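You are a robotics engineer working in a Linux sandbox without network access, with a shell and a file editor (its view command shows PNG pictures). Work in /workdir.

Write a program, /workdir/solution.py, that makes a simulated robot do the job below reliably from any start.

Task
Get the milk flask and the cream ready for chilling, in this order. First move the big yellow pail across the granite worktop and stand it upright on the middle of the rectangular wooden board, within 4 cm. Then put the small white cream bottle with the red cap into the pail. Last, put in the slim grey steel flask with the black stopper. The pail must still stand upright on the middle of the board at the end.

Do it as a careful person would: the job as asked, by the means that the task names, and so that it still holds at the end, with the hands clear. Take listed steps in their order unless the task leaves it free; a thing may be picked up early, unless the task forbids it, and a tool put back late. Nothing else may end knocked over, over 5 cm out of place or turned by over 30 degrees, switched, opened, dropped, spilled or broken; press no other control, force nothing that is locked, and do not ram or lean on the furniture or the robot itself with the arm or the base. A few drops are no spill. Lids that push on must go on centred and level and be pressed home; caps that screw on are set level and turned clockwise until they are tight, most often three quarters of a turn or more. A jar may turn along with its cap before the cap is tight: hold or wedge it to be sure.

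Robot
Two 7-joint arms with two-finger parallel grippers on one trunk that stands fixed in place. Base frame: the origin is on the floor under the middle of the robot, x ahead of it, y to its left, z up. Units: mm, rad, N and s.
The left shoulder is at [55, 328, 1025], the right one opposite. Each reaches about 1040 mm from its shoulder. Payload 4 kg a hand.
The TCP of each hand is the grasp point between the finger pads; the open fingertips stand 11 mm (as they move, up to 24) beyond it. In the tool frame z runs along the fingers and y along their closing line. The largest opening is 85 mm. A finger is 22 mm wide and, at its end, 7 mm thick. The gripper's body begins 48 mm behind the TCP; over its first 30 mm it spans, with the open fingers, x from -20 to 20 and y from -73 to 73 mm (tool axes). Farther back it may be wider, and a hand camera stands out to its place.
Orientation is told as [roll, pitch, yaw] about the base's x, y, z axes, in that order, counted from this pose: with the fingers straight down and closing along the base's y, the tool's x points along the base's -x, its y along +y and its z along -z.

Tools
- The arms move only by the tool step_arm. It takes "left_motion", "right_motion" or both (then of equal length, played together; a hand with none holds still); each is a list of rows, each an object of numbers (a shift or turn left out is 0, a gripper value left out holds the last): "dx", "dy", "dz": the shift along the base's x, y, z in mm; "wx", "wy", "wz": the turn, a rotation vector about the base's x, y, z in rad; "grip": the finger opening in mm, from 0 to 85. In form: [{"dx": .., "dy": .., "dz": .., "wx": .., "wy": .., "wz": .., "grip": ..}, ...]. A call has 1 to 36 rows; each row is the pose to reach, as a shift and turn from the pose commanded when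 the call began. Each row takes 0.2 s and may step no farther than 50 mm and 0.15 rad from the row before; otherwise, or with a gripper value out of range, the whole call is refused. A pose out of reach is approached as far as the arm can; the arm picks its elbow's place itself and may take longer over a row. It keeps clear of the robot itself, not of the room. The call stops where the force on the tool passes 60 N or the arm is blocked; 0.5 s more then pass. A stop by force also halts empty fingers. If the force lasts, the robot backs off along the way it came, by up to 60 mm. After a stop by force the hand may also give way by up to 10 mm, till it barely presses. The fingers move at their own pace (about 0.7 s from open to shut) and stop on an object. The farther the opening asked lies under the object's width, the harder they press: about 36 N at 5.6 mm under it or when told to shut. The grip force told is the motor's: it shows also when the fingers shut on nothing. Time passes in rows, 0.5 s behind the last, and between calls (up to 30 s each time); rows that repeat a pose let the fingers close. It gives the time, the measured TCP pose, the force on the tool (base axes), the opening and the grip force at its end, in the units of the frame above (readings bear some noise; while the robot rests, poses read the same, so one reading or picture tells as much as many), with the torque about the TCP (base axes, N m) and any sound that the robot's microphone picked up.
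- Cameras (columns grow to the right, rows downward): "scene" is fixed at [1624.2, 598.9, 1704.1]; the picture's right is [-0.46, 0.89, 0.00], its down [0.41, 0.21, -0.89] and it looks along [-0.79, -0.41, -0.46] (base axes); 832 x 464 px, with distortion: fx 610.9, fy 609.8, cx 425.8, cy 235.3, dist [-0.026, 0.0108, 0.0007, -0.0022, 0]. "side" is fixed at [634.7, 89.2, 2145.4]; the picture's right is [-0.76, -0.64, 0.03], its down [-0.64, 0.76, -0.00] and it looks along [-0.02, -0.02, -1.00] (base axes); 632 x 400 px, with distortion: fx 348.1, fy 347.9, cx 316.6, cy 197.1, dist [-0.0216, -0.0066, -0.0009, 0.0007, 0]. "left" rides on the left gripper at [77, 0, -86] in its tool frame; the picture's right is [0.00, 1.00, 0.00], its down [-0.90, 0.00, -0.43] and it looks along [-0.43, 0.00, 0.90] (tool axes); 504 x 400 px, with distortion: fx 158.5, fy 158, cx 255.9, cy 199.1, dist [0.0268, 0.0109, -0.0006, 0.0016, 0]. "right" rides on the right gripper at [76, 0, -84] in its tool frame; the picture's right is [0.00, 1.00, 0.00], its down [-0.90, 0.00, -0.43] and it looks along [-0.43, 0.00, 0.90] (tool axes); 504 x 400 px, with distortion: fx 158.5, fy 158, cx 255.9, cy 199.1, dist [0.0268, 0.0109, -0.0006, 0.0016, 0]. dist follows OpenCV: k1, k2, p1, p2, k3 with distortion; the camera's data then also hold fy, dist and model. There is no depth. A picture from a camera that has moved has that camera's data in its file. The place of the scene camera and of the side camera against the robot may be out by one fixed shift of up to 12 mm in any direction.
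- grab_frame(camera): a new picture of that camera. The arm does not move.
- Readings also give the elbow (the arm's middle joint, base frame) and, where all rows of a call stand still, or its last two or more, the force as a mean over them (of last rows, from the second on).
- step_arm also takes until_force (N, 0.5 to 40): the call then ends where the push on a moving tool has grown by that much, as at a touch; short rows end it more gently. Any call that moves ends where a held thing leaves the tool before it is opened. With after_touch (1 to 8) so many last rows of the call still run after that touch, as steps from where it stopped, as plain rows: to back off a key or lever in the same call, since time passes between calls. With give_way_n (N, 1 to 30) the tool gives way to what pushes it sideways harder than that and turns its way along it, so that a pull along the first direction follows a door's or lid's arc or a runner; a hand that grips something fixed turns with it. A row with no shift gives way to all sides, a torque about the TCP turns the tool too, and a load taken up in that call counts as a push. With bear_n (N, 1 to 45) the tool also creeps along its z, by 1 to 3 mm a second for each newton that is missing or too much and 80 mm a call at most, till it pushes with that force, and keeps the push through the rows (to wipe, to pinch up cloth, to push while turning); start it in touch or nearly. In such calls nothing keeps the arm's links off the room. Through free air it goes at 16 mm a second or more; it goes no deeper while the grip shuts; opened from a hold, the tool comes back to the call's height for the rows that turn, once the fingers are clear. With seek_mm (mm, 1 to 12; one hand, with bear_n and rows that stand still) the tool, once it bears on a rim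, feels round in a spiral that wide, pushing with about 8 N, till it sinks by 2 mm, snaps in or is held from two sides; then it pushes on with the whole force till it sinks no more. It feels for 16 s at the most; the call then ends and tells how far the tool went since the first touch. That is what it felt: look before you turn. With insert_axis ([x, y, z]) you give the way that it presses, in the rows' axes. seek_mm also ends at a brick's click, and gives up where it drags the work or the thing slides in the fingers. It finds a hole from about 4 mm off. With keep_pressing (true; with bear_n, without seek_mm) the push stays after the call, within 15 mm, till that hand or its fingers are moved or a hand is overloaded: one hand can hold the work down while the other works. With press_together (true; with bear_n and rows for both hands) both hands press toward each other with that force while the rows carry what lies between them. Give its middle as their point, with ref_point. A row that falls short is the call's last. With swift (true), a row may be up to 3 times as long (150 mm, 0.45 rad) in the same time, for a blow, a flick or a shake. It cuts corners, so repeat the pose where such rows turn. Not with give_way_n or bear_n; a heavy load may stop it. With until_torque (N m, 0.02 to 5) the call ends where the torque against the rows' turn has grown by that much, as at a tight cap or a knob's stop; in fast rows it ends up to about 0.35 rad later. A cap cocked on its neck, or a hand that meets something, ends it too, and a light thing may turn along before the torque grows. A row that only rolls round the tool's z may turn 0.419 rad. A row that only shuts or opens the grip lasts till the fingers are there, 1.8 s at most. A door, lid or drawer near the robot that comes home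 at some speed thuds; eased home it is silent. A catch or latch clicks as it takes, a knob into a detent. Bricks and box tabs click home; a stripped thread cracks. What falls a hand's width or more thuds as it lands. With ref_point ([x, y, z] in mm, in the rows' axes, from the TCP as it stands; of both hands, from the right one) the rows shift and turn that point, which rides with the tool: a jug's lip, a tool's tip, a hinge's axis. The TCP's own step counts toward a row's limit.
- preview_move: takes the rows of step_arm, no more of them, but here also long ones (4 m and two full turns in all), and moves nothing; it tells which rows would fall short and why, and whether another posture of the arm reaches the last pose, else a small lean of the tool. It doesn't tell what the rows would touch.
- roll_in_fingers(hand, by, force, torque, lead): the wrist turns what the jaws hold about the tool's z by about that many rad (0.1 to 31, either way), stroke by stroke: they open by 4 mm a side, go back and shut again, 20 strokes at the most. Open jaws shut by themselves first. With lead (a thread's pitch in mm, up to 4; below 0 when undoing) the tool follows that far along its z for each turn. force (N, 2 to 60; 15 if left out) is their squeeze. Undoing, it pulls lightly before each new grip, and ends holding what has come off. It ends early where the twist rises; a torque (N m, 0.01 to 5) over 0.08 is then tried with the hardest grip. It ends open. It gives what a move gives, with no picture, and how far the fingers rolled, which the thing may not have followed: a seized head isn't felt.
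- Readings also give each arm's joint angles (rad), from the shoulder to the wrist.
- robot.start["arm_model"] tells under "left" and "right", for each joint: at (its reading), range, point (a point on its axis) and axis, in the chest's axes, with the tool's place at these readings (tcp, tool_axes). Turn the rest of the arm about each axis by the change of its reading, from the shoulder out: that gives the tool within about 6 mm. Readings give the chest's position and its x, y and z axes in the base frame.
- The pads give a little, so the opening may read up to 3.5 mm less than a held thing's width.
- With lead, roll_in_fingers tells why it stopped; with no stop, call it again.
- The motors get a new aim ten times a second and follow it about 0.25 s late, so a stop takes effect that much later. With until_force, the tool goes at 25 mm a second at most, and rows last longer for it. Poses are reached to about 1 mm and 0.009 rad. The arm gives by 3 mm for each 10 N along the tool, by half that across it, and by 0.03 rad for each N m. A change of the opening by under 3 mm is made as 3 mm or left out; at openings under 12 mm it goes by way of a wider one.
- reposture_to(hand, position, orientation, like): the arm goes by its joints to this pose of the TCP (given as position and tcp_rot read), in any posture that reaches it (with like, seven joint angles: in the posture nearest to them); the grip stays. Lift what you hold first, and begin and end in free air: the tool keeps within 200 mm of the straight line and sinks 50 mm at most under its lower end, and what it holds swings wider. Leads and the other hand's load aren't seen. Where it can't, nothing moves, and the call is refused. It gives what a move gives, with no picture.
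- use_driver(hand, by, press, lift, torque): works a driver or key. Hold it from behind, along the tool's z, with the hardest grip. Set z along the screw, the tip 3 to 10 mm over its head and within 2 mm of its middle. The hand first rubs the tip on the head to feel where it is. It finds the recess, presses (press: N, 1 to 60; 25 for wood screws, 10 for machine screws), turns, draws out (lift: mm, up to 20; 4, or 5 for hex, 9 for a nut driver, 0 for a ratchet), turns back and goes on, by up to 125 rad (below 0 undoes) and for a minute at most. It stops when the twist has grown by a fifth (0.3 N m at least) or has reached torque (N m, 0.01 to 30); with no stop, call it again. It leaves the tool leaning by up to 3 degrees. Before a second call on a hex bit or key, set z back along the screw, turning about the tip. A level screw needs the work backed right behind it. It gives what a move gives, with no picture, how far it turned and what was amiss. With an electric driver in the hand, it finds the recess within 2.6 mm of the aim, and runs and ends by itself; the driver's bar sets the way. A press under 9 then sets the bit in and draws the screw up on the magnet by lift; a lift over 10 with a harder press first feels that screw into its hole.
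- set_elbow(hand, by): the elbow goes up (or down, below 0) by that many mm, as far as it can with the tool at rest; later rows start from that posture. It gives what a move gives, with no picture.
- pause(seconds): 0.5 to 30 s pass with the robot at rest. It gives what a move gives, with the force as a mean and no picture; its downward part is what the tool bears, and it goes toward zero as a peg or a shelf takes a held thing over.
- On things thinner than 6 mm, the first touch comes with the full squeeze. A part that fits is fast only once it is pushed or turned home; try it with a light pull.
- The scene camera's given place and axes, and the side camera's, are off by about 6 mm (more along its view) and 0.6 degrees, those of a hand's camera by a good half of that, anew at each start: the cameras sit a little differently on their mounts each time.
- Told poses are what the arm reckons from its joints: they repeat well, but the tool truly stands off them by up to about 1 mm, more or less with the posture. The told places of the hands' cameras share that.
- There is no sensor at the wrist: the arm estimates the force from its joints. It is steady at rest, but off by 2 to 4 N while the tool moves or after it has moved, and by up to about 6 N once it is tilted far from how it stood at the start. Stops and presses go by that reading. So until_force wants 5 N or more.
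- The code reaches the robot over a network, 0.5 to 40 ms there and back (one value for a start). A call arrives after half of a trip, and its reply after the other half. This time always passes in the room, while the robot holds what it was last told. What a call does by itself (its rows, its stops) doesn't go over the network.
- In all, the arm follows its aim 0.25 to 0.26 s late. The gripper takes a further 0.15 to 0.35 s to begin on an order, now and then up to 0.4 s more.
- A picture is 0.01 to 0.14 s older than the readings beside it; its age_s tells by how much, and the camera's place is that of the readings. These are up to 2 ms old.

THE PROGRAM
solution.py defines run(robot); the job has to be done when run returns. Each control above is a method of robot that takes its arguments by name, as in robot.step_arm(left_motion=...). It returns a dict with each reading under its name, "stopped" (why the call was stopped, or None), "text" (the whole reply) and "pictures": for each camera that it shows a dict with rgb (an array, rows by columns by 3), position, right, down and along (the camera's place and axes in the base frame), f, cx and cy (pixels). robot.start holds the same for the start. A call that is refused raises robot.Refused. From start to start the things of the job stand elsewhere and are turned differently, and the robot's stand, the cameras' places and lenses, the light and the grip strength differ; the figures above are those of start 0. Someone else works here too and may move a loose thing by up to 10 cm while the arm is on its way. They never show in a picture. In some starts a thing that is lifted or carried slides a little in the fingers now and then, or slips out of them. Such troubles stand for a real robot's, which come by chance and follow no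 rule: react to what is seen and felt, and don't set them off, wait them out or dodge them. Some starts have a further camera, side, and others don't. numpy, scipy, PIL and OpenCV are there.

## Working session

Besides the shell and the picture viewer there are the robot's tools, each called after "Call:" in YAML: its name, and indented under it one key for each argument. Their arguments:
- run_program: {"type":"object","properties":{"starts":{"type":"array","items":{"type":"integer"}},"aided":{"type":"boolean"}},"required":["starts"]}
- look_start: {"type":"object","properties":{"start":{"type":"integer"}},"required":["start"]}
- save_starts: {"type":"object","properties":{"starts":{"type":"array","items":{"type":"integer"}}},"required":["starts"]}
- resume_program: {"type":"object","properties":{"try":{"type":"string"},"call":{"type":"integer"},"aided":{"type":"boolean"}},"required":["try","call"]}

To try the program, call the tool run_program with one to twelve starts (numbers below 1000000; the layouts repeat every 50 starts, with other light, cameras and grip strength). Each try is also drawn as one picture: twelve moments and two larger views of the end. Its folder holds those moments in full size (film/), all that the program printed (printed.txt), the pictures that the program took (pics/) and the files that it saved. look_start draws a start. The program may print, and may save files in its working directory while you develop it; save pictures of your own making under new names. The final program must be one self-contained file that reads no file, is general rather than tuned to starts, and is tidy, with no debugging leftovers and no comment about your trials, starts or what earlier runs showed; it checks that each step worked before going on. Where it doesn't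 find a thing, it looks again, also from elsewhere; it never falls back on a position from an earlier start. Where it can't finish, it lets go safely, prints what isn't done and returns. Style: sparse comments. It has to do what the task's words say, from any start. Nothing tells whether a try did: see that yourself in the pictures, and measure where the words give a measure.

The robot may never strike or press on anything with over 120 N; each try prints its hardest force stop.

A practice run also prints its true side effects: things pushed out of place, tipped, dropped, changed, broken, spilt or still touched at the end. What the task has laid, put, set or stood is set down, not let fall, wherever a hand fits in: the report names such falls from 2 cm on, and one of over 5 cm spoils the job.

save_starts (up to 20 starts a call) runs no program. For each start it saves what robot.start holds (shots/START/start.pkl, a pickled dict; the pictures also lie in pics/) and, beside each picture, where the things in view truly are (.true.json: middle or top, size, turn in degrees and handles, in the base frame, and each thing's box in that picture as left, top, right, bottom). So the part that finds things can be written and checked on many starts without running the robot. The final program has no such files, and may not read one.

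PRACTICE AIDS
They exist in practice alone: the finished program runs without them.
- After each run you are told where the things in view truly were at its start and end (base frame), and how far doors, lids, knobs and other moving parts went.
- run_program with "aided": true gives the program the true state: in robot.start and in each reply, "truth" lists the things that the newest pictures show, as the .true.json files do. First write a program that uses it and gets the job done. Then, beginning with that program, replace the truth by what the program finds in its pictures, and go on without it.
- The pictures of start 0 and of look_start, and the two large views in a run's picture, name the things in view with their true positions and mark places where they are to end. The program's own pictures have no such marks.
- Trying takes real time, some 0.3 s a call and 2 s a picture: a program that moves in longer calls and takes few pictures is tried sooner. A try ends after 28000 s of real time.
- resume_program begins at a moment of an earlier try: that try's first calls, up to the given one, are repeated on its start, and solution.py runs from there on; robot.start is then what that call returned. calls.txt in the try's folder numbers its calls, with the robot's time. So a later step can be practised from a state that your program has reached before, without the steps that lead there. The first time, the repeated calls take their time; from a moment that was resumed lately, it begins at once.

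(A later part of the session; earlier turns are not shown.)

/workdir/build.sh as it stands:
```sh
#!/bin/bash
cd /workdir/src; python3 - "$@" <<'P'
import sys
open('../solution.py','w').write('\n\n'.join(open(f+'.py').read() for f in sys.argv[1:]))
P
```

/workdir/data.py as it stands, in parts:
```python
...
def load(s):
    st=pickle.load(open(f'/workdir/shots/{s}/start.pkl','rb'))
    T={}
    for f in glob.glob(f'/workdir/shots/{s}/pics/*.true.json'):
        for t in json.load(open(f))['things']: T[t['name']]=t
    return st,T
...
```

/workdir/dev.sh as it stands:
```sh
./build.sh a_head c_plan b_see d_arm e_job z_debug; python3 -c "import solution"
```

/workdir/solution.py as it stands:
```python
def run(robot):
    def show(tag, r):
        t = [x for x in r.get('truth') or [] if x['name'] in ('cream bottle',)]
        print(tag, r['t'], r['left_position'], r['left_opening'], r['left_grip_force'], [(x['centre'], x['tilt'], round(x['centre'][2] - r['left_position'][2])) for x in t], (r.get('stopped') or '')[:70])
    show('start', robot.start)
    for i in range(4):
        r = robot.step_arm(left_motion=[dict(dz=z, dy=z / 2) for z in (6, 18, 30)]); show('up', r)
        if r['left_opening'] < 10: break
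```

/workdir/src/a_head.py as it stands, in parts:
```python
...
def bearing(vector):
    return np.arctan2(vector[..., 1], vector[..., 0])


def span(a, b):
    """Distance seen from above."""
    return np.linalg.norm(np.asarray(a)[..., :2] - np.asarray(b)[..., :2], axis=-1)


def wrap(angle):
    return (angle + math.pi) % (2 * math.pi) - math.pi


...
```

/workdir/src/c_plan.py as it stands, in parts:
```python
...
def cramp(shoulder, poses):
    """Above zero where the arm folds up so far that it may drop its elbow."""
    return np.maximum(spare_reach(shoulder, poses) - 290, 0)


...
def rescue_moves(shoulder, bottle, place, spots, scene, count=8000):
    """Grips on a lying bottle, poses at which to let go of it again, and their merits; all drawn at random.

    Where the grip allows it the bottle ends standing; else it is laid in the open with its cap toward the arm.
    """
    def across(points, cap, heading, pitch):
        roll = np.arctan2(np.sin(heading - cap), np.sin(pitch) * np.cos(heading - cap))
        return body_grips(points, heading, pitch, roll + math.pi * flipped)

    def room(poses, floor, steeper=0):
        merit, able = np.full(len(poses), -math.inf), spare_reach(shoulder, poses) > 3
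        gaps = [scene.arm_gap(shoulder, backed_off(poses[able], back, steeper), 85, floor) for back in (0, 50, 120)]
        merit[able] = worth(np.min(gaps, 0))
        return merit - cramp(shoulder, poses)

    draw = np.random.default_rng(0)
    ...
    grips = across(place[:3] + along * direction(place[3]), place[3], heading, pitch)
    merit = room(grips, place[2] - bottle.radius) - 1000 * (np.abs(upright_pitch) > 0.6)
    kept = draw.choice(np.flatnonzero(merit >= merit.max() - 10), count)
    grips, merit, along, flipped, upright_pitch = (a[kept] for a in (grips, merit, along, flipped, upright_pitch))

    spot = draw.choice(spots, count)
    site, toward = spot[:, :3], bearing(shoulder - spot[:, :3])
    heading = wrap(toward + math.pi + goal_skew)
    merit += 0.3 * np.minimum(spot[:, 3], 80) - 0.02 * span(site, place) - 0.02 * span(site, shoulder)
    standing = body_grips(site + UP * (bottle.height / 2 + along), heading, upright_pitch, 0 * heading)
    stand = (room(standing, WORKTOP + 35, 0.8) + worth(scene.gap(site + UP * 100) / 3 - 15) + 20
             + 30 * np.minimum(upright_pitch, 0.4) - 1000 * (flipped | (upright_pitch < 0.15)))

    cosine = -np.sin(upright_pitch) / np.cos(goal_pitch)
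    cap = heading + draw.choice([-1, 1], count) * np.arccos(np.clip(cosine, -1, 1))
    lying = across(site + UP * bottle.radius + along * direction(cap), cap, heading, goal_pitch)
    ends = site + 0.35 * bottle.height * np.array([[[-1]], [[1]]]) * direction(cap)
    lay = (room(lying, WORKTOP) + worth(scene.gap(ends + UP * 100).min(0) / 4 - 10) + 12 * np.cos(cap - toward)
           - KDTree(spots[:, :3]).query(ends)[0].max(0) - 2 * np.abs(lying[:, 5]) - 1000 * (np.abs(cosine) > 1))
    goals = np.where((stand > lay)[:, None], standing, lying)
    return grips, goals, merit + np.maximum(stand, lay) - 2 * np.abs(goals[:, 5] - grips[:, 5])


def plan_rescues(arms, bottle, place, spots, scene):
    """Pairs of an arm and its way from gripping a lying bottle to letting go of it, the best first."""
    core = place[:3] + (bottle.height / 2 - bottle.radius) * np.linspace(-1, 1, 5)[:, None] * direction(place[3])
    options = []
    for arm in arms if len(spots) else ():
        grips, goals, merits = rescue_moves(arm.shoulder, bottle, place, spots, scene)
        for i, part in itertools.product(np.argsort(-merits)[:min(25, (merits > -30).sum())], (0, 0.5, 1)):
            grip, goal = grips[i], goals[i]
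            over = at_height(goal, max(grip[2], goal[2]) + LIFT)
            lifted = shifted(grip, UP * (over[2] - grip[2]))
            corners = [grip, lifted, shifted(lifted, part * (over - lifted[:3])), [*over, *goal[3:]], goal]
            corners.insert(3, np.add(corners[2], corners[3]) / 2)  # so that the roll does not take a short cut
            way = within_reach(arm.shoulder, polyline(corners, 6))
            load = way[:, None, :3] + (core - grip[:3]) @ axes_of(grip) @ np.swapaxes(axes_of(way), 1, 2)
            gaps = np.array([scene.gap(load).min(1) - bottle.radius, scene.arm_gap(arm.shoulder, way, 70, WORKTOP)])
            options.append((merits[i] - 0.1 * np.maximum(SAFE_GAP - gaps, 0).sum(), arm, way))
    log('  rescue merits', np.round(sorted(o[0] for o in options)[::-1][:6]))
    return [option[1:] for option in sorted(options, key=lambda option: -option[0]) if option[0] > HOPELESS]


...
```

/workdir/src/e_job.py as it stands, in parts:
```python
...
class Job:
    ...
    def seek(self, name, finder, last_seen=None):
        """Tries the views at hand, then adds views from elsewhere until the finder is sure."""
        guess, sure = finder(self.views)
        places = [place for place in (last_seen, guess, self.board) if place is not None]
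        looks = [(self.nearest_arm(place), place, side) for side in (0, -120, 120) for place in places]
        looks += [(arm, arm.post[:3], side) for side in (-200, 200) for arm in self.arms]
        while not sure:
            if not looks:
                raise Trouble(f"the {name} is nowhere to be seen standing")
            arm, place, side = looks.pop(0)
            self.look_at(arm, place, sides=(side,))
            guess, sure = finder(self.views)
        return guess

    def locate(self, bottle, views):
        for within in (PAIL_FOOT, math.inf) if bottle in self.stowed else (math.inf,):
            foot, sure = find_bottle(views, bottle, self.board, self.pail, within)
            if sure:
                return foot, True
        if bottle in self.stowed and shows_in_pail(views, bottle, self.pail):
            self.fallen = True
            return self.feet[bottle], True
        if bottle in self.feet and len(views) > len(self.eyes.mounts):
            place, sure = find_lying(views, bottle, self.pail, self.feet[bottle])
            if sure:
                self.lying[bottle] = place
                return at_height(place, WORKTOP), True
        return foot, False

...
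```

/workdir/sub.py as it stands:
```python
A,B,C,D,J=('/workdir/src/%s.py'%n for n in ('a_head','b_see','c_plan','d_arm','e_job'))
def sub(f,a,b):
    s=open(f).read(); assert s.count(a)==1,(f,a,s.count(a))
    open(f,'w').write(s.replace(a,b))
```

```bash
cd /workdir && cat src/b_see.py
```

```text
# ---------------------------------------------------------------- seeing

AZIMUTHS = np.radians(np.arange(0, 360, 3))


def ramp(value, zero, one):
    return np.clip((value - zero) / (one - zero), 0, 1)


def blur(image, sigma):
    return cv2.GaussianBlur(image.astype(np.float32), (0, 0), sigma)


def remounted(position, axes, mount):
    """A camera's place and axes, corrected by a shift (mm) and a turn (mrad) in its own axes."""
    return position + axes @ mount[:3], axes @ Rotation.from_rotvec(mount[3:] / 1000).as_matrix()


class View:
    """One picture, split into layers that tell how much each pixel looks like a material."""

    def __init__(self, camera, picture, mount, robot_spheres):
        self.camera, self.picture, self.on_hand = camera, picture, camera in HANDS
        told = np.column_stack([picture["right"], picture["down"], picture["along"]])
        self.position, self.axes = remounted(picture["position"], told, mount)
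        self.clear = self.unblocked(*robot_spheres)
        self.colour = blur(picture["rgb"], 0.7)
        fullness = np.minimum(self.colour / np.maximum(blur(self.colour, 2).max((0, 1)), 230), 1)
        raw = 3 + self.colour * (1 + 0.8 * fullness ** 13)  # the camera compresses highlights
        top = raw.max(2)
        greyish = (self.clear > 0) & (top > 60) & (top < 260) & (raw.min(2) > 0.65 * top)
        greys = raw[greyish] if greyish.sum() > 500 else raw.reshape(-1, 3)
        level = greys.mean(1, keepdims=True)
        red, green, blue = np.moveaxis(raw / np.median(greys / level, axis=0) / np.median(level), -1, 0)
        light, warm, cool = (red + green + blue) / 3, green / red, blue / green
        burnt = ramp(fullness[..., 0], 0.9, 0.97)
        glare = burnt * ramp(fullness[..., 1], 0.83, 0.9)
        vivid = ramp(warm, 0.55, 0.42)
        neutral = ramp(np.maximum(np.abs(red - green), np.abs(green - blue)) / (light + 0.3), 0.2, 0.1)
        grain = np.sqrt(blur((light - blur(light, 2)) ** 2, 1.5))
        self.light = light
        yellow = (ramp(cool - 0.25 * glare, 0.66, 0.5) * ramp(warm + 0.2 * burnt, 0.62, 0.7)
                  * ramp(warm - 0.3 * burnt, 1.04, 0.98) * ramp(light, 0.15, 0.25))
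        self.layers = {
            "yellow": yellow,
            "wood": ramp(cool, 0.52, 0.6) * ramp(cool, 0.9, 0.8) * ramp(warm + 0.25 * burnt, 0.72, 0.78)
            * ramp(warm - 0.15 * burnt, 0.97, 0.92) * ramp(light, 0.4, 0.55),
            "red": ramp(warm, 0.7, 0.42) * ramp(cool, 1.5, 1.25) * ramp(cool + 0.4 * vivid, 0.55, 0.7)
            * ramp(red + 0.25 * vivid, 0.45, 0.7),
            "white": ramp(blue, 0.95, 1.3) * ramp(warm, 0.6, 0.8) * ramp(cool, 0.72, 0.85),
            "black": ramp(light, 0.68, 0.42) * (1 - 0.7 * yellow),
            "steel": neutral * ramp(light, 0.25, 0.4) * ramp(light, 1.2, 0.95) * ramp(grain, 0.1, 0.05),
        }

    def pixels(self, points):
        local = (points - self.position) @ self.axes
        x, y = (local[..., i] / np.maximum(local[..., 2], 1) for i in (0, 1))
        k1, k2, p1, p2, k3 = self.picture.get("dist", np.zeros(5))
        r2 = np.minimum(x * x + y * y, 5 if self.on_hand else 1.5)
        gain = 1 + r2 * (k1 + r2 * (k2 + r2 * k3)) + 2 * (p1 * np.clip(y, -3, 3) + p2 * np.clip(x, -3, 3))
        column = self.picture["f"] * (x * gain + p2 * r2) + self.picture["cx"]
        row = self.picture.get("fy", self.picture["f"]) * (y * gain + p1 * r2) + self.picture["cy"]
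        return np.clip(np.stack([column, row], -1), -3000, 3000)

    def precision(self, place):
        return 1 / (1 + (span(self.position, place) / 450) ** 2) if self.on_hand else 0.08

    def features(self):
        """Rays to distinctive points, in the camera's axes, and their descriptors."""
        p = self.picture
        grey = cv2.cvtColor(np.array(p["rgb"], np.uint8), cv2.COLOR_RGB2GRAY)
        mask = cv2.erode(self.clear.astype(np.uint8), np.ones((9, 9)))
        points, descriptors = cv2.SIFT_create(contrastThreshold=0.02).detectAndCompute(grey, mask)
        if len(points) < 10:
            return None
        lens = np.array([[p["f"], 0, p["cx"]], [0, p.get("fy", p["f"]), p["cy"]], [0, 0, 1]])
        pixels = np.array([[point.pt] for point in points]) - 0.25  # SIFT's pixel grid is offset
        flat = cv2.undistortPoints(pixels, lens, np.array(p.get("dist", np.zeros(5)), float))[:, 0]
        rays = np.column_stack([flat, np.ones(len(flat))])
        return rays / np.linalg.norm(rays, axis=1, keepdims=True), descriptors

    def unblocked(self, centres, radii):
        """One where the robot does not stand in the picture."""
        mask = np.ones(self.picture["rgb"].shape[:2], np.float32)
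        turns = np.linspace(0, 2 * math.pi, 12, endpoint=False)[:, None]
        for centre, radius in zip(centres, radii + (5 if self.on_hand else 18)):
            ray = centre - self.position
            if ray @ self.axes[:, 2] > radius:
                across = np.cross(ray, self.axes[:, 0])
                across /= np.linalg.norm(across)
                ring = np.cos(turns) * across + np.sin(turns) * np.cross(across, ray) / np.linalg.norm(ray)
                cv2.fillConvexPoly(mask, self.pixels(centre + radius * ring).astype(np.int32), 0)
        if self.on_hand:
            mask[round(self.picture["cy"] + 0.56 * self.picture["f"]):] = 0
        return mask

    @staticmethod
    def read(image, pixels):
        return ndimage.map_coordinates(image, [pixels[..., 1], pixels[..., 0]], order=1)

    def sees(self, points, pail):
        """One for the points that are in the picture and not hidden by the robot or the pail's wall."""
        seen = self.read(self.clear, self.pixels(points))
        if pail is None:
            return seen
        ray = self.position - points
        to_rim = np.clip((pail[2] + PAIL_HEIGHT - points[..., 2:]) / np.maximum(ray[..., 2:], 1), 0, 1)
        inside = []
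        for part in np.linspace(0, 1, 6):
            passing = points + part * to_rim * ray
            inside.append(span(passing, pail) < PAIL_FOOT + 0.135 * (passing[..., 2] - pail[2]))
        return seen * (np.all(inside, 0) | ~np.any(inside, 0))

    def cover(self, layer, points, pail=None):
        """How much the visible ones of these points look like a material, and the share that is visible."""
        seen = self.sees(points, pail)
        return (seen * self.read(self.layers[layer], self.pixels(points))).sum(-1) / (seen.sum(-1) + 0.1), seen.mean(-1)

    def contrast(self, layer, loop, margin, pail=None):
        """How well a material fills a closed outline and ends there, and the share of the outline that is visible."""
        corners = self.pixels(loop)
        sides = np.roll(corners, -1, -2) - corners
        middles, length = corners + sides / 2, np.linalg.norm(sides, axis=-1) + 1e-6
        outward = np.stack([sides[..., 1], -sides[..., 0]], -1)
        outward *= np.sign((outward * middles).sum((-1, -2), keepdims=True)) / length[..., None]
        outward *= 1.2 + margin * self.picture["f"] / np.linalg.norm(loop - self.position, axis=-1, keepdims=True)
        inner, outer = middles - outward, middles + outward
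        weight = np.linalg.norm(np.roll(loop, -1, -2) - loop, axis=-1) * self.picture["f"]
        weight = np.minimum(length, weight / np.linalg.norm(loop - self.position, axis=-1))
        seen = self.sees((loop + np.roll(loop, -1, -2)) / 2, pail)
        seen = seen * self.read(self.clear, inner) * self.read(self.clear, outer)
        step = self.read(self.layers[layer], inner) - self.read(self.layers[layer], outer)
        return (weight * seen * step).sum(-1) / ((weight * seen).sum(-1) + 1), (weight * seen).sum(-1) / weight.sum(-1)

    def outline(self, feet, low, high, lip=0.0, count=12):
        """The outline of an upright cone between two (height, radius) circles, as a loop of points for each foot."""
        (z0, r0), (z1, r1) = low, high
        eye = self.position - feet
        shrink = np.maximum(eye[..., 2] - z1, 1) / np.maximum(eye[..., 2] - z0, 2)
        apart = (1 - shrink) * span(self.position, feet) + 1e-6
        half = np.arccos(np.clip((r1 - shrink * r0) / apart, -1, 1))[..., None]
        arc, side = np.linspace(0, 1, 2 * count), np.linspace(0, 1, count // 2 + 2)[1:-1]
        angles = np.concatenate([half + arc * (2 * math.pi - 2 * half), -half + 0 * side,
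                                 half * np.linspace(-1, 1, count), half + 0 * side], -1)
        rise = np.where(half > 0, np.concatenate([1 + 0 * arc, side[::-1], np.zeros(count), side]), 1)[..., None]
        radius = r0 + rise * (r1 - r0) + lip * (rise == 1)
        return feet[..., None, :] + radius * direction(angles + bearing(eye)[..., None]) + UP * (z0 + rise * (z1 - z0))

    def face(self, feet, radius, heights, angles=(-0.6, 0, 0.6)):
        """Points on the side of an upright cylinder that is turned to the camera."""
        angle, height = (grid.ravel() for grid in np.meshgrid(angles, heights))
        out = direction(bearing(self.position - feet)[..., None] + angle)
        return feet[..., None, :] + radius * out + UP * height[:, None]


def pail_match(view, feet, margin):
    loop = view.outline(feet, (2, PAIL_FOOT), (PAIL_HEIGHT - 2, PAIL_RIM - 2), 6.5, 12 if margin > 8 else 24)
    return view.contrast("yellow", loop, margin)


def board_match(view, places, margin, pail):
    """A place is the board's x, y and turn."""
    middle, edges = places[..., None, :] * [1, 1, 0], []
    for side in range(4):
        out, (depth, size) = direction(places[..., 2, None] + side * math.pi / 2), np.roll(BOARD_SIZE, side)
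        edge = middle + out * depth / 2 + np.cross(UP, out) * np.arange(-size / 2, size / 2 + 1, 25)[:, None]
        facing = ((view.position - edge) * out).sum(-1, keepdims=True) > 0
        edges.append(edge + UP * np.where(facing, WORKTOP + 3, BOARD_TOP))
    return view.contrast("wood", np.concatenate(edges, -2), margin, pail)


def cap_match(view, feet, margin, bottle, pail):
    loop = view.outline(feet, (bottle.cap_foot, bottle.cap_radius), (bottle.height, bottle.cap_radius))
    return view.contrast(bottle.cap_colour, loop, min(margin, bottle.cap_radius / 3), pail)


def bottle_match(view, feet, margin, bottle, pail):
    """The cap has to stand out, be of one colour, and sit on the right kind of body."""
    edge, seen = cap_match(view, feet, margin, bottle, pail)
    crown = view.face(feet, bottle.cap_radius / 2, [bottle.height - 3], range(6))
    filled, _ = view.cover(bottle.cap_colour, crown, pail)
    if bottle == CREAM:
        body, shown = view.cover("white", view.face(feet, 27, [132], (-0.9, 0, 0.9)), pail)
    else:
        body, shown = view.cover("steel", view.face(feet, bottle.radius, [40, 80, 120, 160]), pail)
        shown = shown * ramp(span(view.position, feet) / (view.position[2] - feet[..., 2]), 0.1, 0.3)
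    if pail is not None:
        shown = shown * (span(feet, pail) > PAIL_FOOT)  # in the pail everything is tinted
    return 1.3 * edge * filled * (1 - 0.6 * shown * (1 - body)), seen


def lying_match(view, places, margin, bottle, pail):
    """A place is the x, y and z of a lying bottle's middle and the bearing of its cap."""
    middle, axis = places[..., None, :3], direction(places[..., 3, None])
    across = np.cross(axis, view.position - middle)
    across /= np.linalg.norm(across, axis=-1, keepdims=True)

    def cover(layer, heights, sides):
        height, side = (grid.reshape(-1, 1) for grid in np.meshgrid(heights, sides))
        radius = np.interp(height, [bottle.shoulder - 6, bottle.cap_foot], [bottle.radius, bottle.cap_radius])
        out = side * across + np.sqrt(np.maximum(1 - side ** 2, 0)) * np.cross(across, axis)
        return view.cover(layer, middle + (height - bottle.height / 2) * axis + radius * out, pail)

    def stands_out(layer, heights):
        inner, seen = cover(layer, heights, (-0.8, -0.3, 0.3, 0.8))
        return np.maximum(inner - cover(layer, heights, (-1.3, 1.3))[0], 0), seen

    cap, shown = stands_out(bottle.cap_colour, (bottle.cap_foot + 4, bottle.height - 5))
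    label, seen = stands_out("red", (38, 46, 102, 110))
    gaps = (14, 27, 82, 121, 140)
    plain = cover("white", gaps, (-0.6, 0, 0.6))[0] - cover("red", gaps, (-0.6, 0, 0.6))[0]
    return 1.3 * np.sqrt(label * (shown * cap + (1 - shown) * label / 2)) * (0.5 + 0.5 * plain), seen


def support(views, match, places, margin):
    """For each view how much it speaks for or against a thing being at these places."""
    votes = []
    for view in views:
        score, seen = match(view, places, margin)
        votes.append((np.clip(score, 0 if view.on_hand else 0.15, 1) - 0.3) * ramp(seen, 0.05, 0.5))
    return np.array(votes)


def refine(views, match, place, steps, margin=2.0):
    """The best place nearby on ever finer grids, and how well it matches."""
    offsets = np.array(list(itertools.product(*[np.arange(-3, 4) * step if step else [0] for step in steps])))
    for scale in (1, 0.4, 0.15):
        places = place + scale * offsets
        scores, seen = np.moveaxis([match(view, places, max(margin, scale * steps[0])) for view in views], 1, 0)
        weights = seen.mean(1, keepdims=True) * [[view.precision(place)] for view in views]
        merit = (scores * weights).sum(0) / (weights.sum() + 0.01)
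        place = np.average(places, axis=0, weights=ramp(merit, merit.max() - 0.03, merit.max()))
    return place, merit.max()


def worktop_grid(xs, ys):
    return np.stack(np.meshgrid(xs, ys, [WORKTOP], indexing="ij"), -1)[:, :, 0]


def search_grid(step):
    """Places all over the part of the room that the arms reach."""
    return worktop_grid(np.arange(100, 1150, step), np.arange(-800, 950, step))


def search(views, match, places, worthwhile, step):
    """The place on a grid that the views agree on best, each within its mounting error, and their vote for it."""
    if not worthwhile.any():
        return None, 0.0
    total = np.zeros(worthwhile.shape)
    for view, votes in zip(views, support(views, match, places[worthwhile], 0.7 * step)):
        chart = np.full(worthwhile.shape, -0.3)
        chart[worthwhile] = votes
        size = 2 * round((8 if view.on_hand else 22) / step) + 1
        total += 0.8 * ndimage.maximum_filter(chart, (size, size, 1)[:chart.ndim]) + 0.2 * chart
    best = np.unravel_index(total.argmax(), total.shape)
    return places[best], total[best]


def glimpses(views, layer, points, pail=None):
    """In how many views a material shows at these points."""
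    return sum(np.multiply(*view.cover(layer, points, pail)) for view in views)


def find_pail(views, board):
    """Like the other finders, returns the best guess and whether it is sure."""
    places = search_grid(20)
    places[..., 2] = ground(places, board, None)
    worthwhile = glimpses(views, "yellow", places[..., None, :] + UP * [[100], [200]]) > 0.7
    foot, vote = search(views, pail_match, places, worthwhile, 20)
    log('  pail vote', vote)
    if vote < 0.9:
        return foot, False
    return refine(views, pail_match, foot, (8, 8, 0))[0], True


@dataclass
class Lean:
    """The tilt of a pail that rests on the board's edge, as a turn about its lowest point."""
    pivot: np.ndarray
    turn: np.ndarray

    def tilted(self, pose):
        return pose_of(self.pivot + self.turn @ (pose[:3] - self.pivot), self.turn @ axes_of(pose))

    def righted(self, view):
        """The view with its camera moved so that the pail stands upright."""
        view = copy.copy(view)
        view.position, view.axes = self.pivot + self.turn.T @ (view.position - self.pivot), self.turn.T @ view.axes
        return view


def find_lean(views, pail, board):
    """The pail's Lean, and its foot as the righted views see it."""
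    raised = ground(pail + (PAIL_FOOT + 20) * direction(AZIMUTHS), board, None) > WORKTOP
    uphill = direction(bearing(raised @ direction(AZIMUTHS)))
    best = refine(views, pail_match, pail, (6, 6, 0))[1] + 0.02, Lean(pail, np.eye(3)), pail
    for tilt in (0.08, 0.11, 0.14) if 0 < raised.mean() < 0.6 else ():
        guess = at_height(pail, WORKTOP) + tilt * PAIL_HEIGHT / 2 * uphill
        lean = Lean(guess - PAIL_FOOT * uphill, Rotation.from_rotvec(tilt * np.cross(uphill, UP)).as_matrix())
        foot, merit = refine([lean.righted(view) for view in views], pail_match, guess, (6, 6, 0))
        log('   lean', tilt, merit, best[0])
        if merit > best[0]:
            best = merit, lean, foot
    return best[1:]


def spout_evidence(view, pail):
    """For each of AZIMUTHS how much the rim's edge bulges there, and a white grip shows on the opposite side."""
    foot = refine([view], pail_match, pail, (6, 6, 0))[0]
    out, radii = direction(AZIMUTHS)[:, None], np.arange(110, 170)
    pixels = view.pixels(foot + out * radii[:, None] + UP * (PAIL_HEIGHT - 2))
    colour = np.array([view.read(channel, pixels) for channel in np.moveaxis(view.colour, -1, 0)])
    red, green, blue = np.roll(colour, 2, -1) - np.roll(colour, -2, -1)
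    yellow = ndimage.maximum_filter1d(np.roll(view.read(view.layers["yellow"], pixels), 4, -1), 5)
    edge = np.maximum(np.maximum(red + green, green - blue), 0) * yellow
    edge *= view.read(view.clear, pixels)[:, 22:42].min(1, keepdims=True) / (edge.max(1, keepdims=True) + 20)
    sharp = ramp(np.linalg.norm(pixels[:, 40] - pixels[:, 30], axis=-1), 1.5, 5)

    def along(outline):
        cells = np.stack(np.broadcast_arrays(outline - radii[0], np.arange(len(AZIMUTHS))), -1)
        return (sharp * view.read(edge, cells)).sum(-1)

    circles = np.array(list(itertools.product(range(-9, 10), range(-9, 10), range(134, 143))))
    circles = circles @ (direction(AZIMUTHS) + UP).T
    circle = circles[along(circles).argmax()]
    bulge = along(circle + 9.5 * np.exp(-(wrap(AZIMUTHS - AZIMUTHS[:, None]) / 0.24) ** 2)) - along(circle)

    def whiteness(radius, lengths):
        points = foot - radius * out + np.array(lengths)[:, None] * np.cross(UP, out) + UP * (PAIL_HEIGHT - 28)
        return view.cover("white", points, foot)

    grip, shown = whiteness(147, np.linspace(-33, 33, 9))
    around = np.maximum(whiteness(170, np.linspace(-40, 40, 9))[0], whiteness(147, [-66, -58, 58, 66])[0])
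    return bulge + 5 * shown * (grip ** 2 * (1 - around ** 2) - 0.5 * (1 - grip))


def find_spout(views, pail):
    evidence = sum(spout_evidence(view, pail) for view in views)
    azimuth = AZIMUTHS[evidence.argmax()]
    lead = evidence.max() - evidence[np.abs(wrap(AZIMUTHS - azimuth)) > 0.35].max()
    log('  spout lead', lead)
    return pail + PAIL_RIM * direction(azimuth), lead > (5 if len(views) < 7 else 1)


def find_board(views, pail, last_seen):
    grid = search_grid(20)
    nearby = np.concatenate([radius * direction(np.arange(12) * math.pi / 6) for radius in (60, 120)])
    worthwhile = glimpses(views, "wood", grid[..., None, :] + nearby, pail) > 0.15
    places = np.repeat(grid[:, :, None], 15, axis=2)
    places[..., 2] = np.arange(15) * math.pi / 15
    match = functools.partial(board_match, pail=pail)
    place, _ = search(views, match, places, np.repeat(worthwhile[..., None], 15, axis=2), 20)
    if place is None:
        return last_seen, False
    # Under the pail little more than a corner shows, which a board turned a quarter round it fits too.
    diagonals = direction(place[2] + np.radians([45, 135, 225, 315]))
    turned = place + [0, 0, math.pi / 2] + np.ptp(BOARD_SIZE) / math.sqrt(2) * diagonals
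    options = [(refine(views, match, start, (8, 8, 0.05))[0], 0) for start in (place, *turned)]
    if last_seen is not None:
        options.append((refine(views, match, last_seen, (3, 3, 0.02))[0], 0.25))
    votes = [support(views, match, place[None], 6).sum() + favour for place, favour in options]
    log('  board vote', np.round(votes, 2).tolist())
    return options[np.argmax(votes)][0], max(votes) > 0.7


def ground(places, board, pail):
    """The height at which a thing stands at these places."""
    height = np.full(places.shape[:-1], WORKTOP)
    if board is not None:
        offset = (places - board) * [1, 1, 0]
        on_board = [np.abs(offset @ direction(board[2] + k * math.pi / 2)) < BOARD_SIZE[k] / 2 for k in (0, 1)]
        height = np.where(np.all(on_board, 0), BOARD_TOP, height)
    return height if pail is None else np.where(span(places, pail) < PAIL_FOOT, pail[2] + PAIL_FLOOR, height)


def find_bottle(views, bottle, board, pail, within=math.inf):
    places = search_grid(7)
    places[..., 2] = ground(places, board, pail)
    worthwhile = glimpses(views, bottle.cap_colour, places[..., None, :] + UP * bottle.grip_height, pail) > 0.4
    match = functools.partial(bottle_match, bottle=bottle, pail=pail)
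    foot, vote = search(views, match, places, worthwhile & (span(places, pail) < within), 7)
    log('  ', bottle.name, 'vote', vote)
    if vote < 0.85:
        return foot, False
    return refine(views, match, foot, (4, 4, 0))[0], True


def find_lying(views, bottle, pail, last_seen):
    side, turns = np.arange(-420, 420, 7), np.radians(np.arange(0, 360, 12))
    grid = worktop_grid(last_seen[0] + side, last_seen[1] + side) + UP * bottle.radius
    nearby = 28 * direction(turns[::3])
    worthwhile = (glimpses(views, "red", grid[..., None, :] + nearby, pail) > 0.15) & (span(grid, pail) > PAIL_FOOT)
    places = np.concatenate(np.broadcast_arrays(grid[:, :, None], turns[:, None]), -1)[..., :4]
    match = functools.partial(lying_match, bottle=bottle, pail=pail)
    place, vote = search(views, match, places, np.broadcast_to(worthwhile[..., None], places.shape[:3]), 7)
    log('  lying', bottle.name, 'vote', vote, worthwhile.sum())
    if vote < 0.85:
        return place, False
    level, raised = (refine(views, match, place + [0, 0, rise, 0], (4, 4, rise / 6, 0.06)) for rise in (0, 24))
    log('  lying', level, raised)
    return (raised if raised[1] > level[1] + 0.03 else level)[0], True


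def shows_in_pail(views, bottle, pail):
    """Whether the cap's colour is seen through the pail's mouth, however the bottle lies."""
    grid = search_grid(4) + UP * (pail[2] + PAIL_HEIGHT - WORKTOP)
    mouth = grid[span(grid, pail) < PAIL_FOOT]
    counts = [(glimpses([view], bottle.cap_colour, mouth[:, None]) > 0.5).sum() for view in views if view.on_hand]
    area = 4 ** 2 * max(counts)
    log('   area', area / bottle.cap_radius ** 2)
    return area > (80 if bottle == CREAM else 1500)


def bare_worktop(views, places):
    """Where hand views agree on a speckled surface at the worktop's height, with no cord or plug on it."""
    photos, slopes, clear = [], [], []
    for view in views:
        pixels = view.pixels(places)
        photos.append(view.read(view.light, pixels))
        clear.append(view.read(view.clear, pixels))
        a, b = np.gradient(blur(photos[-1], 1) / (blur(photos[-1], 10) + 0.25))
        gain = clear[-1] / np.sqrt(blur(a * a + b * b, 2) + 1e-4)
        slopes.append(np.stack([a, b, 0.7 * (a + b), 0.7 * (a - b)], -1) * gain[..., None])
    agreement = np.zeros(np.shape(photos))
    for (i, j), shift in itertools.product(itertools.combinations(range(len(views)), 2), np.ndindex(3, 3)):
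        alike = blur(slopes[i] * np.roll(slopes[j], np.subtract(shift, 1), (0, 1)), 3.5).min(-1)
        agreement[[i, j]] = np.maximum(agreement[[i, j]], alike)
    trust = [ramp(blur(alike, 5), 0.05, 0.25) ** 2 * seen + 1e-4 for alike, seen in zip(agreement, clear)]
    photo = np.average([p * blur(t, 15) / blur(p * t + 1e-6, 15) for p, t in zip(photos, trust)], 0,
                       [t / np.linalg.norm(places - view.position, axis=-1) ** 6 for t, view in zip(trust, views)])
    bare = (blur(agreement.max(0), 2) > 0.14) & (blur(photo, 3.5) < 1.28)
    for end in np.round(10 * direction(np.arange(16) * math.pi / 16)[:, :2]).astype(int):
        line = cv2.line(np.zeros((21, 21), np.uint8), (10 - end).tolist(), (10 + end).tolist(), 1)
        bare &= cv2.dilate(photo, line) > 0.82
    debug_image('bare', np.clip(photo * 140, 0, 255) * (0.4 + 0.6 * bare))
    return bare


def free_spots(views, middle, board):
    """Rows of x, y, z and the radius of bare worktop round that place."""
    side = np.arange(-450, 450, 2.5)
    places = worktop_grid(middle[0] + side, middle[1] + side)
    bare = bare_worktop([view for view in views if view.on_hand], places) & (ground(places, board, None) == WORKTOP)
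    radius = 2.5 * ndimage.distance_transform_edt(bare) - 5
    spots = np.dstack([places, radius])[20:-20:3, 20:-20:3].reshape(-1, 4)
    return spots[spots[:, 3] > CREAM.radius]


def mounting_error(views):
    """The correction of a hand camera that makes the rays to the same point meet, from whatever pose."""
    features = [(view, *found) for view in views if (found := view.features())]
    pairs = []
    for (one, rays, looks), (other, other_rays, other_looks) in itertools.combinations(features, 2):
        pairs += [((one.position, other.position), (one.axes, other.axes), (rays[a.queryIdx], other_rays[a.trainIdx]))
                  for a, b in cv2.BFMatcher().knnMatch(looks, other_looks, 2) if a.distance < 0.75 * b.distance]
    mount = np.zeros(6)
    if len(pairs) < 100:
        return mount
    positions, axes, rays = map(np.array, zip(*pairs))

    def misses(mount):
        eyes, turned = remounted(positions, axes, mount)
        sights = np.einsum("nkij,nkj->nki", turned, rays)
        normals = np.cross((eyes[:, 1] - eyes[:, 0])[:, None], sights)
        return 160 * (normals[:, 0] * sights[:, 1]).sum(-1) / np.linalg.norm(normals, axis=(1, 2))

    for gate in (8, 2.5, 1):
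        good = np.abs(misses(mount)) < gate
        mount = least_squares(lambda x: np.append(misses(x)[good], 0.1 * x), mount, loss="cauchy", f_scale=gate / 6).x
    log('mount', mount, good.sum(), len(good))
    return mount * (good.sum() > 100 and np.abs(mount).max() < 20)


class Eyes:
    def __init__(self, robot, arms):
        self.robot, self.arms = robot, arms
        self.mounts = {camera: np.zeros(6) for camera in (*robot.start["pictures"], *HANDS)}

    def view(self, camera):
        spheres = [arm_spheres(arm.shoulder, arm.pose, arm.opening, arm.reading("elbow")) for arm in self.arms]
        spheres += [([arm.reading("position")], [0.6 * arm.opening]) for arm in self.arms if arm.loaded]
        picture = self.robot.grab_frame(camera=camera)["pictures"][camera]
        return View(camera, picture, self.mounts[camera], [np.concatenate(part) for part in zip(*spheres)])

    def all_views(self):
        return [self.view(camera) for camera in self.mounts]

    def align(self, views, pail):
        """Shifts the fixed cameras so that they see the pail where the hand cameras do."""
        for view in views:
            foot, merit = refine([view], pail_match, pail, (8, 8, 0))
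            if merit > 0.5 and not view.on_hand:
                self.mounts[view.camera][:3] += (pail - foot) @ view.axes
```

```bash
cd /workdir && cat src/z_debug.py inj_topple.py inj_resume.py; ls runs | tail -20; tail -90 runs/030_start141/log.txt | cut -c1-220 | (head -35; echo ...; tail -8)
```

```text
import pickle, time
np.set_printoptions(suppress=True, precision=1, linewidth=200)
TRUTH = {}; DBG = dict(n=0, frames=[], r={})
def log(*a): print(*[round(float(x), 2) if isinstance(x, (float, np.floating)) else x for x in a], file=open('log.txt', 'a'))
def debug_image(name, im): cv2.imwrite(f'{name}{DBG["n"]:03d}.png', im.astype(np.uint8)[::-1, ::-1])
class debug_robot:
    def __init__(s, r):
        if int(r.start['pictures']['scene']['f'] * 10) % 2: r.start['pictures'].pop('side', None)
        log('cams', list(r.start['pictures']))
        s.r = r; DBG['r'].update(r.start)
        for t in r.start.get('truth', []): TRUTH[t['name']] = t
    def __getattr__(s, k):
        f = getattr(s.r, k)
        if k in ('start', 'Refused'): return f
        def g(**kw):
            rep = f(**kw); DBG['r'].update(rep)
            for t in rep.get('truth') or []: TRUTH[t['name']] = t
            if k == 'grab_frame':
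                DBG['n'] += 1
                pickle.dump(dict(pictures=rep['pictures'], readings={k: v for k, v in DBG['r'].items() if k not in ('pictures', 'truth', 'text')}, truth=dict(TRUTH)), open(f'f{DBG["n"]:03d}.pkl', 'wb'))
            elif rep.get('stopped'): log('    stopped:', rep['stopped'][:90])
            return rep
        return g
def debug_err(n, p): return np.round((np.array(p) - TRUTH[n]['centre'])[:2]) if n in TRUTH else np.round(p)
def debug_survey(j):
    log('SURVEY f%d t%.0f' % (DBG['n'], j.readings['t']), 'off %.0f' % span(j.pail, j.board), *[f"{n[:5]} {np.round(p[:2])} e{debug_err(n, p)}" + (f" TILT{TRUTH[n]['tilt']}" if n in TRUTH and TRUTH[n]['tilt'] > 2 else '') for n, p in (('bucket', j.pail), ('wooden board', j.board), *[(b.name, f) for b, f in j.feet.items()])])
    pickle.dump(j.eyes.mounts, open('mounts.pkl', 'wb'))
def debug_track(n, p, m): log('    track f%d' % DBG['n'], n[:5], debug_err(n, p), m)
def debug_note(arm, n, tag):
    if n in TRUTH: t = TRUTH[n]; log('   ', tag, t['centre'], 'tilt', t['tilt'], t['foot_top_z'][0], 'op', arm.opening, 'F', arm.reading('contact_force'))
def debug_hopeless(tr): return sum('nowhere' in str(t) or 'no way' in str(t) for t in tr) >= 1

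_tr = Arm.travel
def tr(self, poses, speed=35.0):
    rng = DBG.setdefault('rng', np.random.default_rng(int(self.robot.start['pictures']['scene']['f'] * 100)))
    if speed == 22 and DBG.get('inj', 0) < NINJ and (self.opening < 40) == (VICTIM == CREAM):
        DBG['inj'] = DBG.get('inj', 0) + 1
        if rng.random() < 0.4:
            ok = np.flatnonzero(span(poses, TRUTH['bucket']['centre']) > 190)
            _tr(self, poses[:max(rng.choice(ok), 2)], speed); tilt = 0.15
        else: tilt = 0.5
        w = tilt * direction(rng.uniform(0, 6.28))
        self.send([dict(wx=w[0] * k / 5, wy=w[1] * k / 5, dz=-7. * k * (tilt > .3)) for k in range(1, 6)])
        log('INJECT', self.pose[:3], w)
        self.send([dict(grip=min(self.opening + 16, 85.))] * 3)
        raise Trouble('injected drop')
    _tr(self, poses, speed)
Arm.travel = tr
NINJ, VICTIM = 3, CREAM

# dev: resume with parked arms; the cream's last place comes from the truth
def run(robot):
    robot.start['pictures'].update({c: robot.grab_frame(camera=c)['pictures'][c] for c in ('scene', 'side')})
    job = Job(debug_robot(robot))
    for arm in job.arms: arm.post = arm.pose; arm.unfold = lambda: iter(())
    job.feet[CREAM] = at_height(TRUTH['cream bottle']['centre'], 900) + [-40, 60, 0]
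    job.run()
024_start239
024_start240
024_start241
024_start242
024_start244
024_start245
024_start246
024_start249
025_start249
026_start249
027_start249
028_start249
029_start249
030_start102
030_start110
030_start128
030_start139
030_start141
031_start249
032_start239
    track f18 bucke [ 4. -4.] 0.6
    track f19 bucke [ 6. -5.] 0.69
  board vote [1.2, -0.01, 0.21, -0.17, -0.25, 1.41]
    over [881.0, 189.0, 1089.0] tilt 1 952.0 op 9.9 F [-1.5  0.4 -4.9]
  down [-0.8  0.3  1.1]
  pail vote 1.84
  board vote [1.48, -0.15, 0.02, 0.33, 0.17, 1.74]
   cream bottle vote 1.42
   steel flask vote 1.78
SURVEY f25 t99 off 6 bucke [881. 189.] e[-3.  1.] woode [887. 188.] e[0. 1.] cream [ 837. -161.] e[-0.  0.] steel [ 719. -213.] e[-5. -2.]
carry cream bottle left pitch 39 skews -16 0 [642.  243.7 900. ] merit 13 RELAY
    track f30 cream [ 1. -0.] 0.97
    track f31 cream [ 1. -1.] 0.98
    track f32 cream [ 2. -2.] 0.97
    track f33 cream [ 1. -1.] 0.95
INJECT [ 829.4 -151.1 1085.1] [-0.2 -0.5  0. ]
TROUBLE injected drop 136.5
  pail vote 1.85
  board vote [1.44, -0.14, -0.06, 0.3, 0.12, 1.66]
   cream bottle vote 0.09
   cream bottle vote -0.21
  lying cream bottle vote 1.38 507
  lying (array([ 803.2, -115.2,  931. ,    2.8]), np.float64(0.6462120289724972)) (array([ 802.5, -113.1,  936.7,    2.8]), np.float64(0.6171558483927556))
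   steel flask vote 2.59
SURVEY f37 t155 off 5 bucke [883. 188.] e[-1.  0.] woode [888. 188.] e[1. 1.] cream [ 803. -115.] e[-4.  4.] TILT90 steel [ 721. -213.] e[-3. -2.]
  rescue merits [78. 78. 78. 78. 77. 76.]
    preview refused [ 819.5 -120.9  936.7   -0.6    1.     2.9] [658.2 285.5 968.3   0.6   0.6   0. ]
    preview refused [ 795.2 -111.3  936.9   -0.5    1.     3. ] [629.  270.8 994.4  -0.9   0.6   0. ]
    preview refused [ 804.5 -115.1  936.9   -0.5    1.     3. ] [613.7 269.6 984.4   0.8   0.6   0. ]
    preview refused [ 804.5 -115.1  936.9   -0.5    1.     3. ] [613.7 269.6 984.4   0.8   0.6   0. ]
    preview refused [ 799.8 -112.4  937.    -0.7    1.     2.7] [614.3 293.7 989.8  -0.9   0.5   0. ]
    preview refused [ 804.5 -115.1  936.9   -0.5    1.     3. ] [613.7 269.6 984.4   0.8   0.6   0. ]
    preview refused [ 799.8 -112.4  937.    -0.7    1.     2.7] [614.3 293.7 989.8  -0.9   0.5   0. ]
    preview refused [ 819.5 -120.9  936.7   -0.6    1.     2.9] [658.2 285.5 968.3   0.6   0.6   0. ]
    preview refused [ 781.2 -105.1  936.8   -0.6    1.     2.9] [ 629.1  263.2 1009.7   -0.9    0.6    0. ]
...
```

```bash
cd /workdir && ls runs/030_start141 | head -8; grep -n preview runs/030_start141/calls.txt | head -3 | cut -c1-600; grep -n -B3 preview runs/030_start141/calls.txt | head -4 | cut -c1-300; python3 -c "
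import data,numpy as np
s=data.load(0)[0]
print(s['arm_model']['left']['range'], s['arm_model']['right']['range'])"; grep -h "^rescue" runs/028_start249/log.txt runs/030*/log.txt
```

```text
bare029.png
bare041.png
calls.txt
f001.pkl
f002.pkl
f003.pkl
f004.pkl
f005.pkl
101:101 176.4 s preview_move
102:102 176.4 s preview_move
103:103 176.4 s preview_move
98-98 169.4 s step_arm
99-99 169.4 s grab_frame
100-100 172.0 s step_arm
101:101 176.4 s preview_move
[[-3.05433, 3.05433], [-2.19911, 2.19911], [-3.05433, 3.05433], [0.03491, 2.53073], [-3.05433, 3.05433], [-2.04204, 2.04204], [-3.05433, 3.05433]] [[-3.05433, 3.05433], [-2.19911, 2.19911], [-3.05433, 3.05433], [0.03491, 2.53073], [-3.05433, 3.05433], [-2.04204, 2.04204], [-3.05433, 3.05433]]
rescue right [ 726.1 -439.4  931.     5.2] grip [ 708.6 -403.1  938. ] [30.8 87.3 95.5] goal [ 688.7 -249.4  937.8] [-25.1  77.   91.1]
rescue right [ 675.3 -284.8  931.     4.2] grip [ 664.1 -304.1  937.2] [ 48.3  62.8 164.9] goal [ 776.2 -390.2 1007.9] [19.7 26.3  0. ]
rescue right [ 727.2 -266.4  931.     4.8] grip [ 726.5 -273.8  937.7] [ 53.1  74.3 138.7] goal [ 606.6 -294.4  992.8] [-18.4  11.9   0. ]
rescue right [ 716.2 -123.8  931.     3.8] grip [ 708.3 -129.   937.3] [ 25.5  64.  167.7] goal [ 843.2 -201.7  994.9] [-34.1  25.5   0. ]
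rescue right [ 559.  -219.6  931.     3.9] grip [ 542.3 -237.7  937.2] [  55.9   61.6 -168.6] goal [ 725.5 -294.2 1010.1] [27.4 27.9  0. ]
rescue left [897.1  89.4 931.    0.8] grip [866.3  59.2 937. ] [ -0.9  59.4 -53.2] goal [719.4 -77.3 937.4] [ 14.3  66.4 -35.8]
rescue left [753.2 -47.8 931.    0.8] grip [759.7 -36.6 937.4] [ -64.3   66.5 -111.1] goal [782.7  79.1 998.2] [8.1 8.9 0. ]
```

```bash
cd /workdir && cat > e1.py <<'EOF'
from sub import *
sub(C, '''    """Grips on a lying bottle, poses at which to let go of it again, and their merits; all drawn at random.

    Where the grip allows it the bottle ends standing; else it is laid in the open with its cap toward the arm.
    """''', '''    """Yields the best of many random moves: a grip on a lying bottle, the pose at which to let go, and the merit.

    Where the grip allows it the bottle ends standing; else it is laid in the open with its cap toward the arm.
    """''')
sub(C, '''        return merit - cramp(shoulder, poses)
''', '''        twist = np.abs(poses[:, 5] - wrap(poses[:, 3] - bearing(poses[:, :3] - shoulder)))
        return merit - cramp(shoulder, poses) - 100 * np.maximum(twist - 2.65, 0)
''')
sub(C, "- 0.02 * span(site, place) - 0.02 * span(site, shoulder)", "- 0.04 * span(site, place) - 0.02 * span(site, shoulder)")
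sub(C, '''    goals = np.where((stand > lay)[:, None], standing, lying)
    return grips, goals, merit + np.maximum(stand, lay) - 2 * np.abs(goals[:, 5] - grips[:, 5])
''', '''    for goals, gain in ((standing, stand), (lying, lay)):
        total = merit + gain - 2 * np.abs(goals[:, 5] - grips[:, 5])
        yield from ((grips[i], goals[i], total[i]) for i in np.argsort(-total)[:15] if total[i] > -40)
''')
sub(C, '''        grips, goals, merits = rescue_moves(arm.shoulder, bottle, place, spots, scene)
        for i, part in itertools.product(np.argsort(-merits)[:min(25, (merits > -30).sum())], (0, 0.5, 1)):
            grip, goal = grips[i], goals[i]
''', '''        moves = rescue_moves(arm.shoulder, bottle, place, spots, scene)
        for (grip, goal, merit), part in itertools.product(moves, (0, 0.5, 1)):
''')
sub(C, "options.append((merits[i] - 0.1", "options.append((merit - 0.1")
sub(J, "if bottle in self.feet and len(views) > len(self.eyes.mounts):", "if bottle == CREAM and bottle in self.feet and len(views) > len(self.eyes.mounts):")
sub(J, 'is nowhere to be seen standing")', 'is nowhere to be seen")')
EOF
python3 e1.py && ./dev.sh && cat inj_resume.py >> solution.py && cat >> solution.py <<'EOF'
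_cf = Arm.can_follow
def cf(self, poses):
    ok = _cf(self, poses)
    if not ok and DBG.setdefault('np', 0) < 3: DBG['np'] += 1; log(DBG['r'].get('text', '')[:600])
    return ok
Arm.can_follow = cf
EOF
```

```text
(no output)
```

Call:
resume_program:
  try: "030_start141"
  call: 100
  aided: true

```text
start 141: the program ran to its end; ended at 412 s after 118 calls; force stops 0; side effects: none; picture: runs/033_start141/film.png
truly, at the start (base frame, mm): bucket middle [677.0, 373.0, 1032.0], turned -136.0 degrees; wooden board middle [887.0, 187.0, 908.0], turned -136.0 degrees; cream bottle middle [837.0, -161.0, 984.0], turned 69.0 degrees; pail top [677.0, 373.0, 904.0], turned -136.0 degrees; steel flask middle [724.0, -211.0, 1017.0], turned -44.0 degrees; bucket handle middle [585.0, 469.0, 1138.0], turned to 93.0 degrees (shut 93.0, open -93.0); oven temperature knob middle [479.0, -371.0, 792.0], turned to 0.0 degrees (shut 0.0, open 255.0); oven function knob middle [380.0, -467.0, 792.0], turned to 0.0 degrees (shut 0.0, open 120.0); steel flask stopper middle [724.0, -211.0, 1127.0], turned -44.0 degrees; black scarf middle [262.0, 658.0, 946.0], its own corners [[252.0, 839.0, 903.0], [137.0, 673.0, 846.0], [272.0, 536.0, 851.0], [431.0, 639.0, 906.0]], 46% lying open; oven timer knob middle [575.0, -277.0, 792.0], turned to 0.0 degrees (shut 0.0, open 240.0); front left burner knob middle [282.0, -562.0, 792.0], turned to 0.0 degrees (shut 0.0, open 180.0)
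truly, at the end (base frame, mm): bucket middle [884.0, 188.0, 1048.0], turned -168.0 degrees; wooden board middle [887.0, 187.0, 908.0], turned -136.0 degrees; cream bottle middle [926.0, 224.0, 1004.0], turned -3.0 degrees; pail top [884.0, 188.0, 920.0], turned -168.0 degrees; steel flask middle [910.0, 144.0, 1037.0], turned -17.0 degrees; bucket handle middle [856.0, 318.0, 1154.0], turned to 93.0 degrees (shut 93.0, open -93.0)
truly, parts that move: bucket handle turns from 93 (shut) to -93 (open) degrees: 93 at the start, 93 to 93 on the way, 93 at the end; oven temperature knob turns from 0 (shut) to 255 (open) degrees: 0 at the start, 0 to 0 on the way, 0 at the end; oven function knob turns from 0 (shut) to 120 (open) degrees: 0 at the start, 0 to 0 on the way, 0 at the end; oven timer knob turns from 0 (shut) to 240 (open) degrees: 0 at the start, 0 to 0 on the way, 0 at the end; front left burner knob turns from 0 (shut) to 180 (open) degrees: 0 at the start, 0 to 0 on the way, 0 at the end; kettle switch turns from 0 (shut) to 14 (open) degrees: 0 at the start, 0 to 0 on the way, 0 at the end; kettle lid turns from 0 (shut) to 82 (open) degrees: -0 at the start, -0 to -0 on the way, -0 at the end
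Done: the pail stands on the board with the cream and the flask in it.
```

```bash
cd /workdir && grep -v "vote\|track" runs/033_start141/log.txt | cut -c1-230
```

```text
cams ['scene']
  lying (array([ 804.9, -107.5,  931. ,    2.8]), np.float64(0.6169359276768409)) (array([ 802.9, -105.3,  937. ,    2.8]), np.float64(0.5851172222307186))
SURVEY f4 t179 off 1 bucke [890. 195.] e[6. 7.] woode [891. 194.] e[4. 7.] cream [ 805. -107.] e[-2. 12.] TILT90 steel [ 722. -208.] e[-2.  3.]
  rescue merits [70. 70. 70. 70. 70. 70.]
rescue right [ 804.9 -107.5  931.     2.8] grip [ 792.7 -102.7  936.9] [ -19.2   56.8 -176.6] goal [877.  -49.7 998.6] [ 4.1 33.1  0. ]
    angles [158.  158.1] 66.0
    over [887.0, -49.0, 1003.0] tilt 7 914.0 op 59.6 F [-0.7 -1.1 -4.4]
    stopped: stopped in row 10 (right hand): the force on the tool changed by as much as was asked; the
  down stopped in row 10 (right hand): the force on the tool changed by as much as was asked; the commanded pose now lies on the row's line, as far along as the tool got [ 0.  -1.1  9.7] [ 0.6  0.9  0.4  1.1  0.2  0.3 -0.6]
SURVEY f12 t254 off 3 bucke [888. 192.] e[4. 4.] woode [891. 193.] e[4. 6.] cream [900. -42.] e[4. 5.] steel [ 723. -209.] e[-1.  2.]
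carry cream bottle right pitch 41 skews 0 0 [645.5 260.3 900. ] merit 15 RELAY
  down None [-0.4  0.8  4.6]
SURVEY f23 t306 off 4 bucke [886. 193.] e[2. 5.] woode [890. 192.] e[3. 5.] cream [647. 267.] e[3. 6.] steel [ 722. -210.] e[-2.  1.]
carry cream bottle left pitch 47 skews 0 12 [930.9 225.  920. ] merit 17 STOW
    over [847.0, 229.0, 1295.0] tilt 15 1205.0 op 33.2 F [-0.3  0.7 -6.5]
  down None [-1.   0.2  5.9]
SURVEY f34 t359 off 4 bucke [886. 192.] e[2. 4.] woode [890. 192.] e[3. 5.] cream [929. 230.] e[3. 6.] steel [ 730. -206.] e[6. 5.]
carry steel flask left pitch 41 skews 0 0 [910.4 149.7 920. ] merit 18 STOW
    over [825.0, 165.0, 1331.0] tilt 14 1208.0 op 67.5 F [-0.4  0.7 -4.8]
  down None [-0.9 -0.1  5.2]
SURVEY f45 t412 off 4 bucke [886. 193.] e[2. 5.] woode [890. 193.] e[3. 6.] cream [929. 230.] e[3. 6.] steel [910. 151.] e[-0.  7.]
```

```bash
cd /workdir && ./dev.sh && sed 's/NINJ, VICTIM = 3/NINJ, VICTIM = 2/' inj_topple.py >> solution.py
```

```text
(no output)
```

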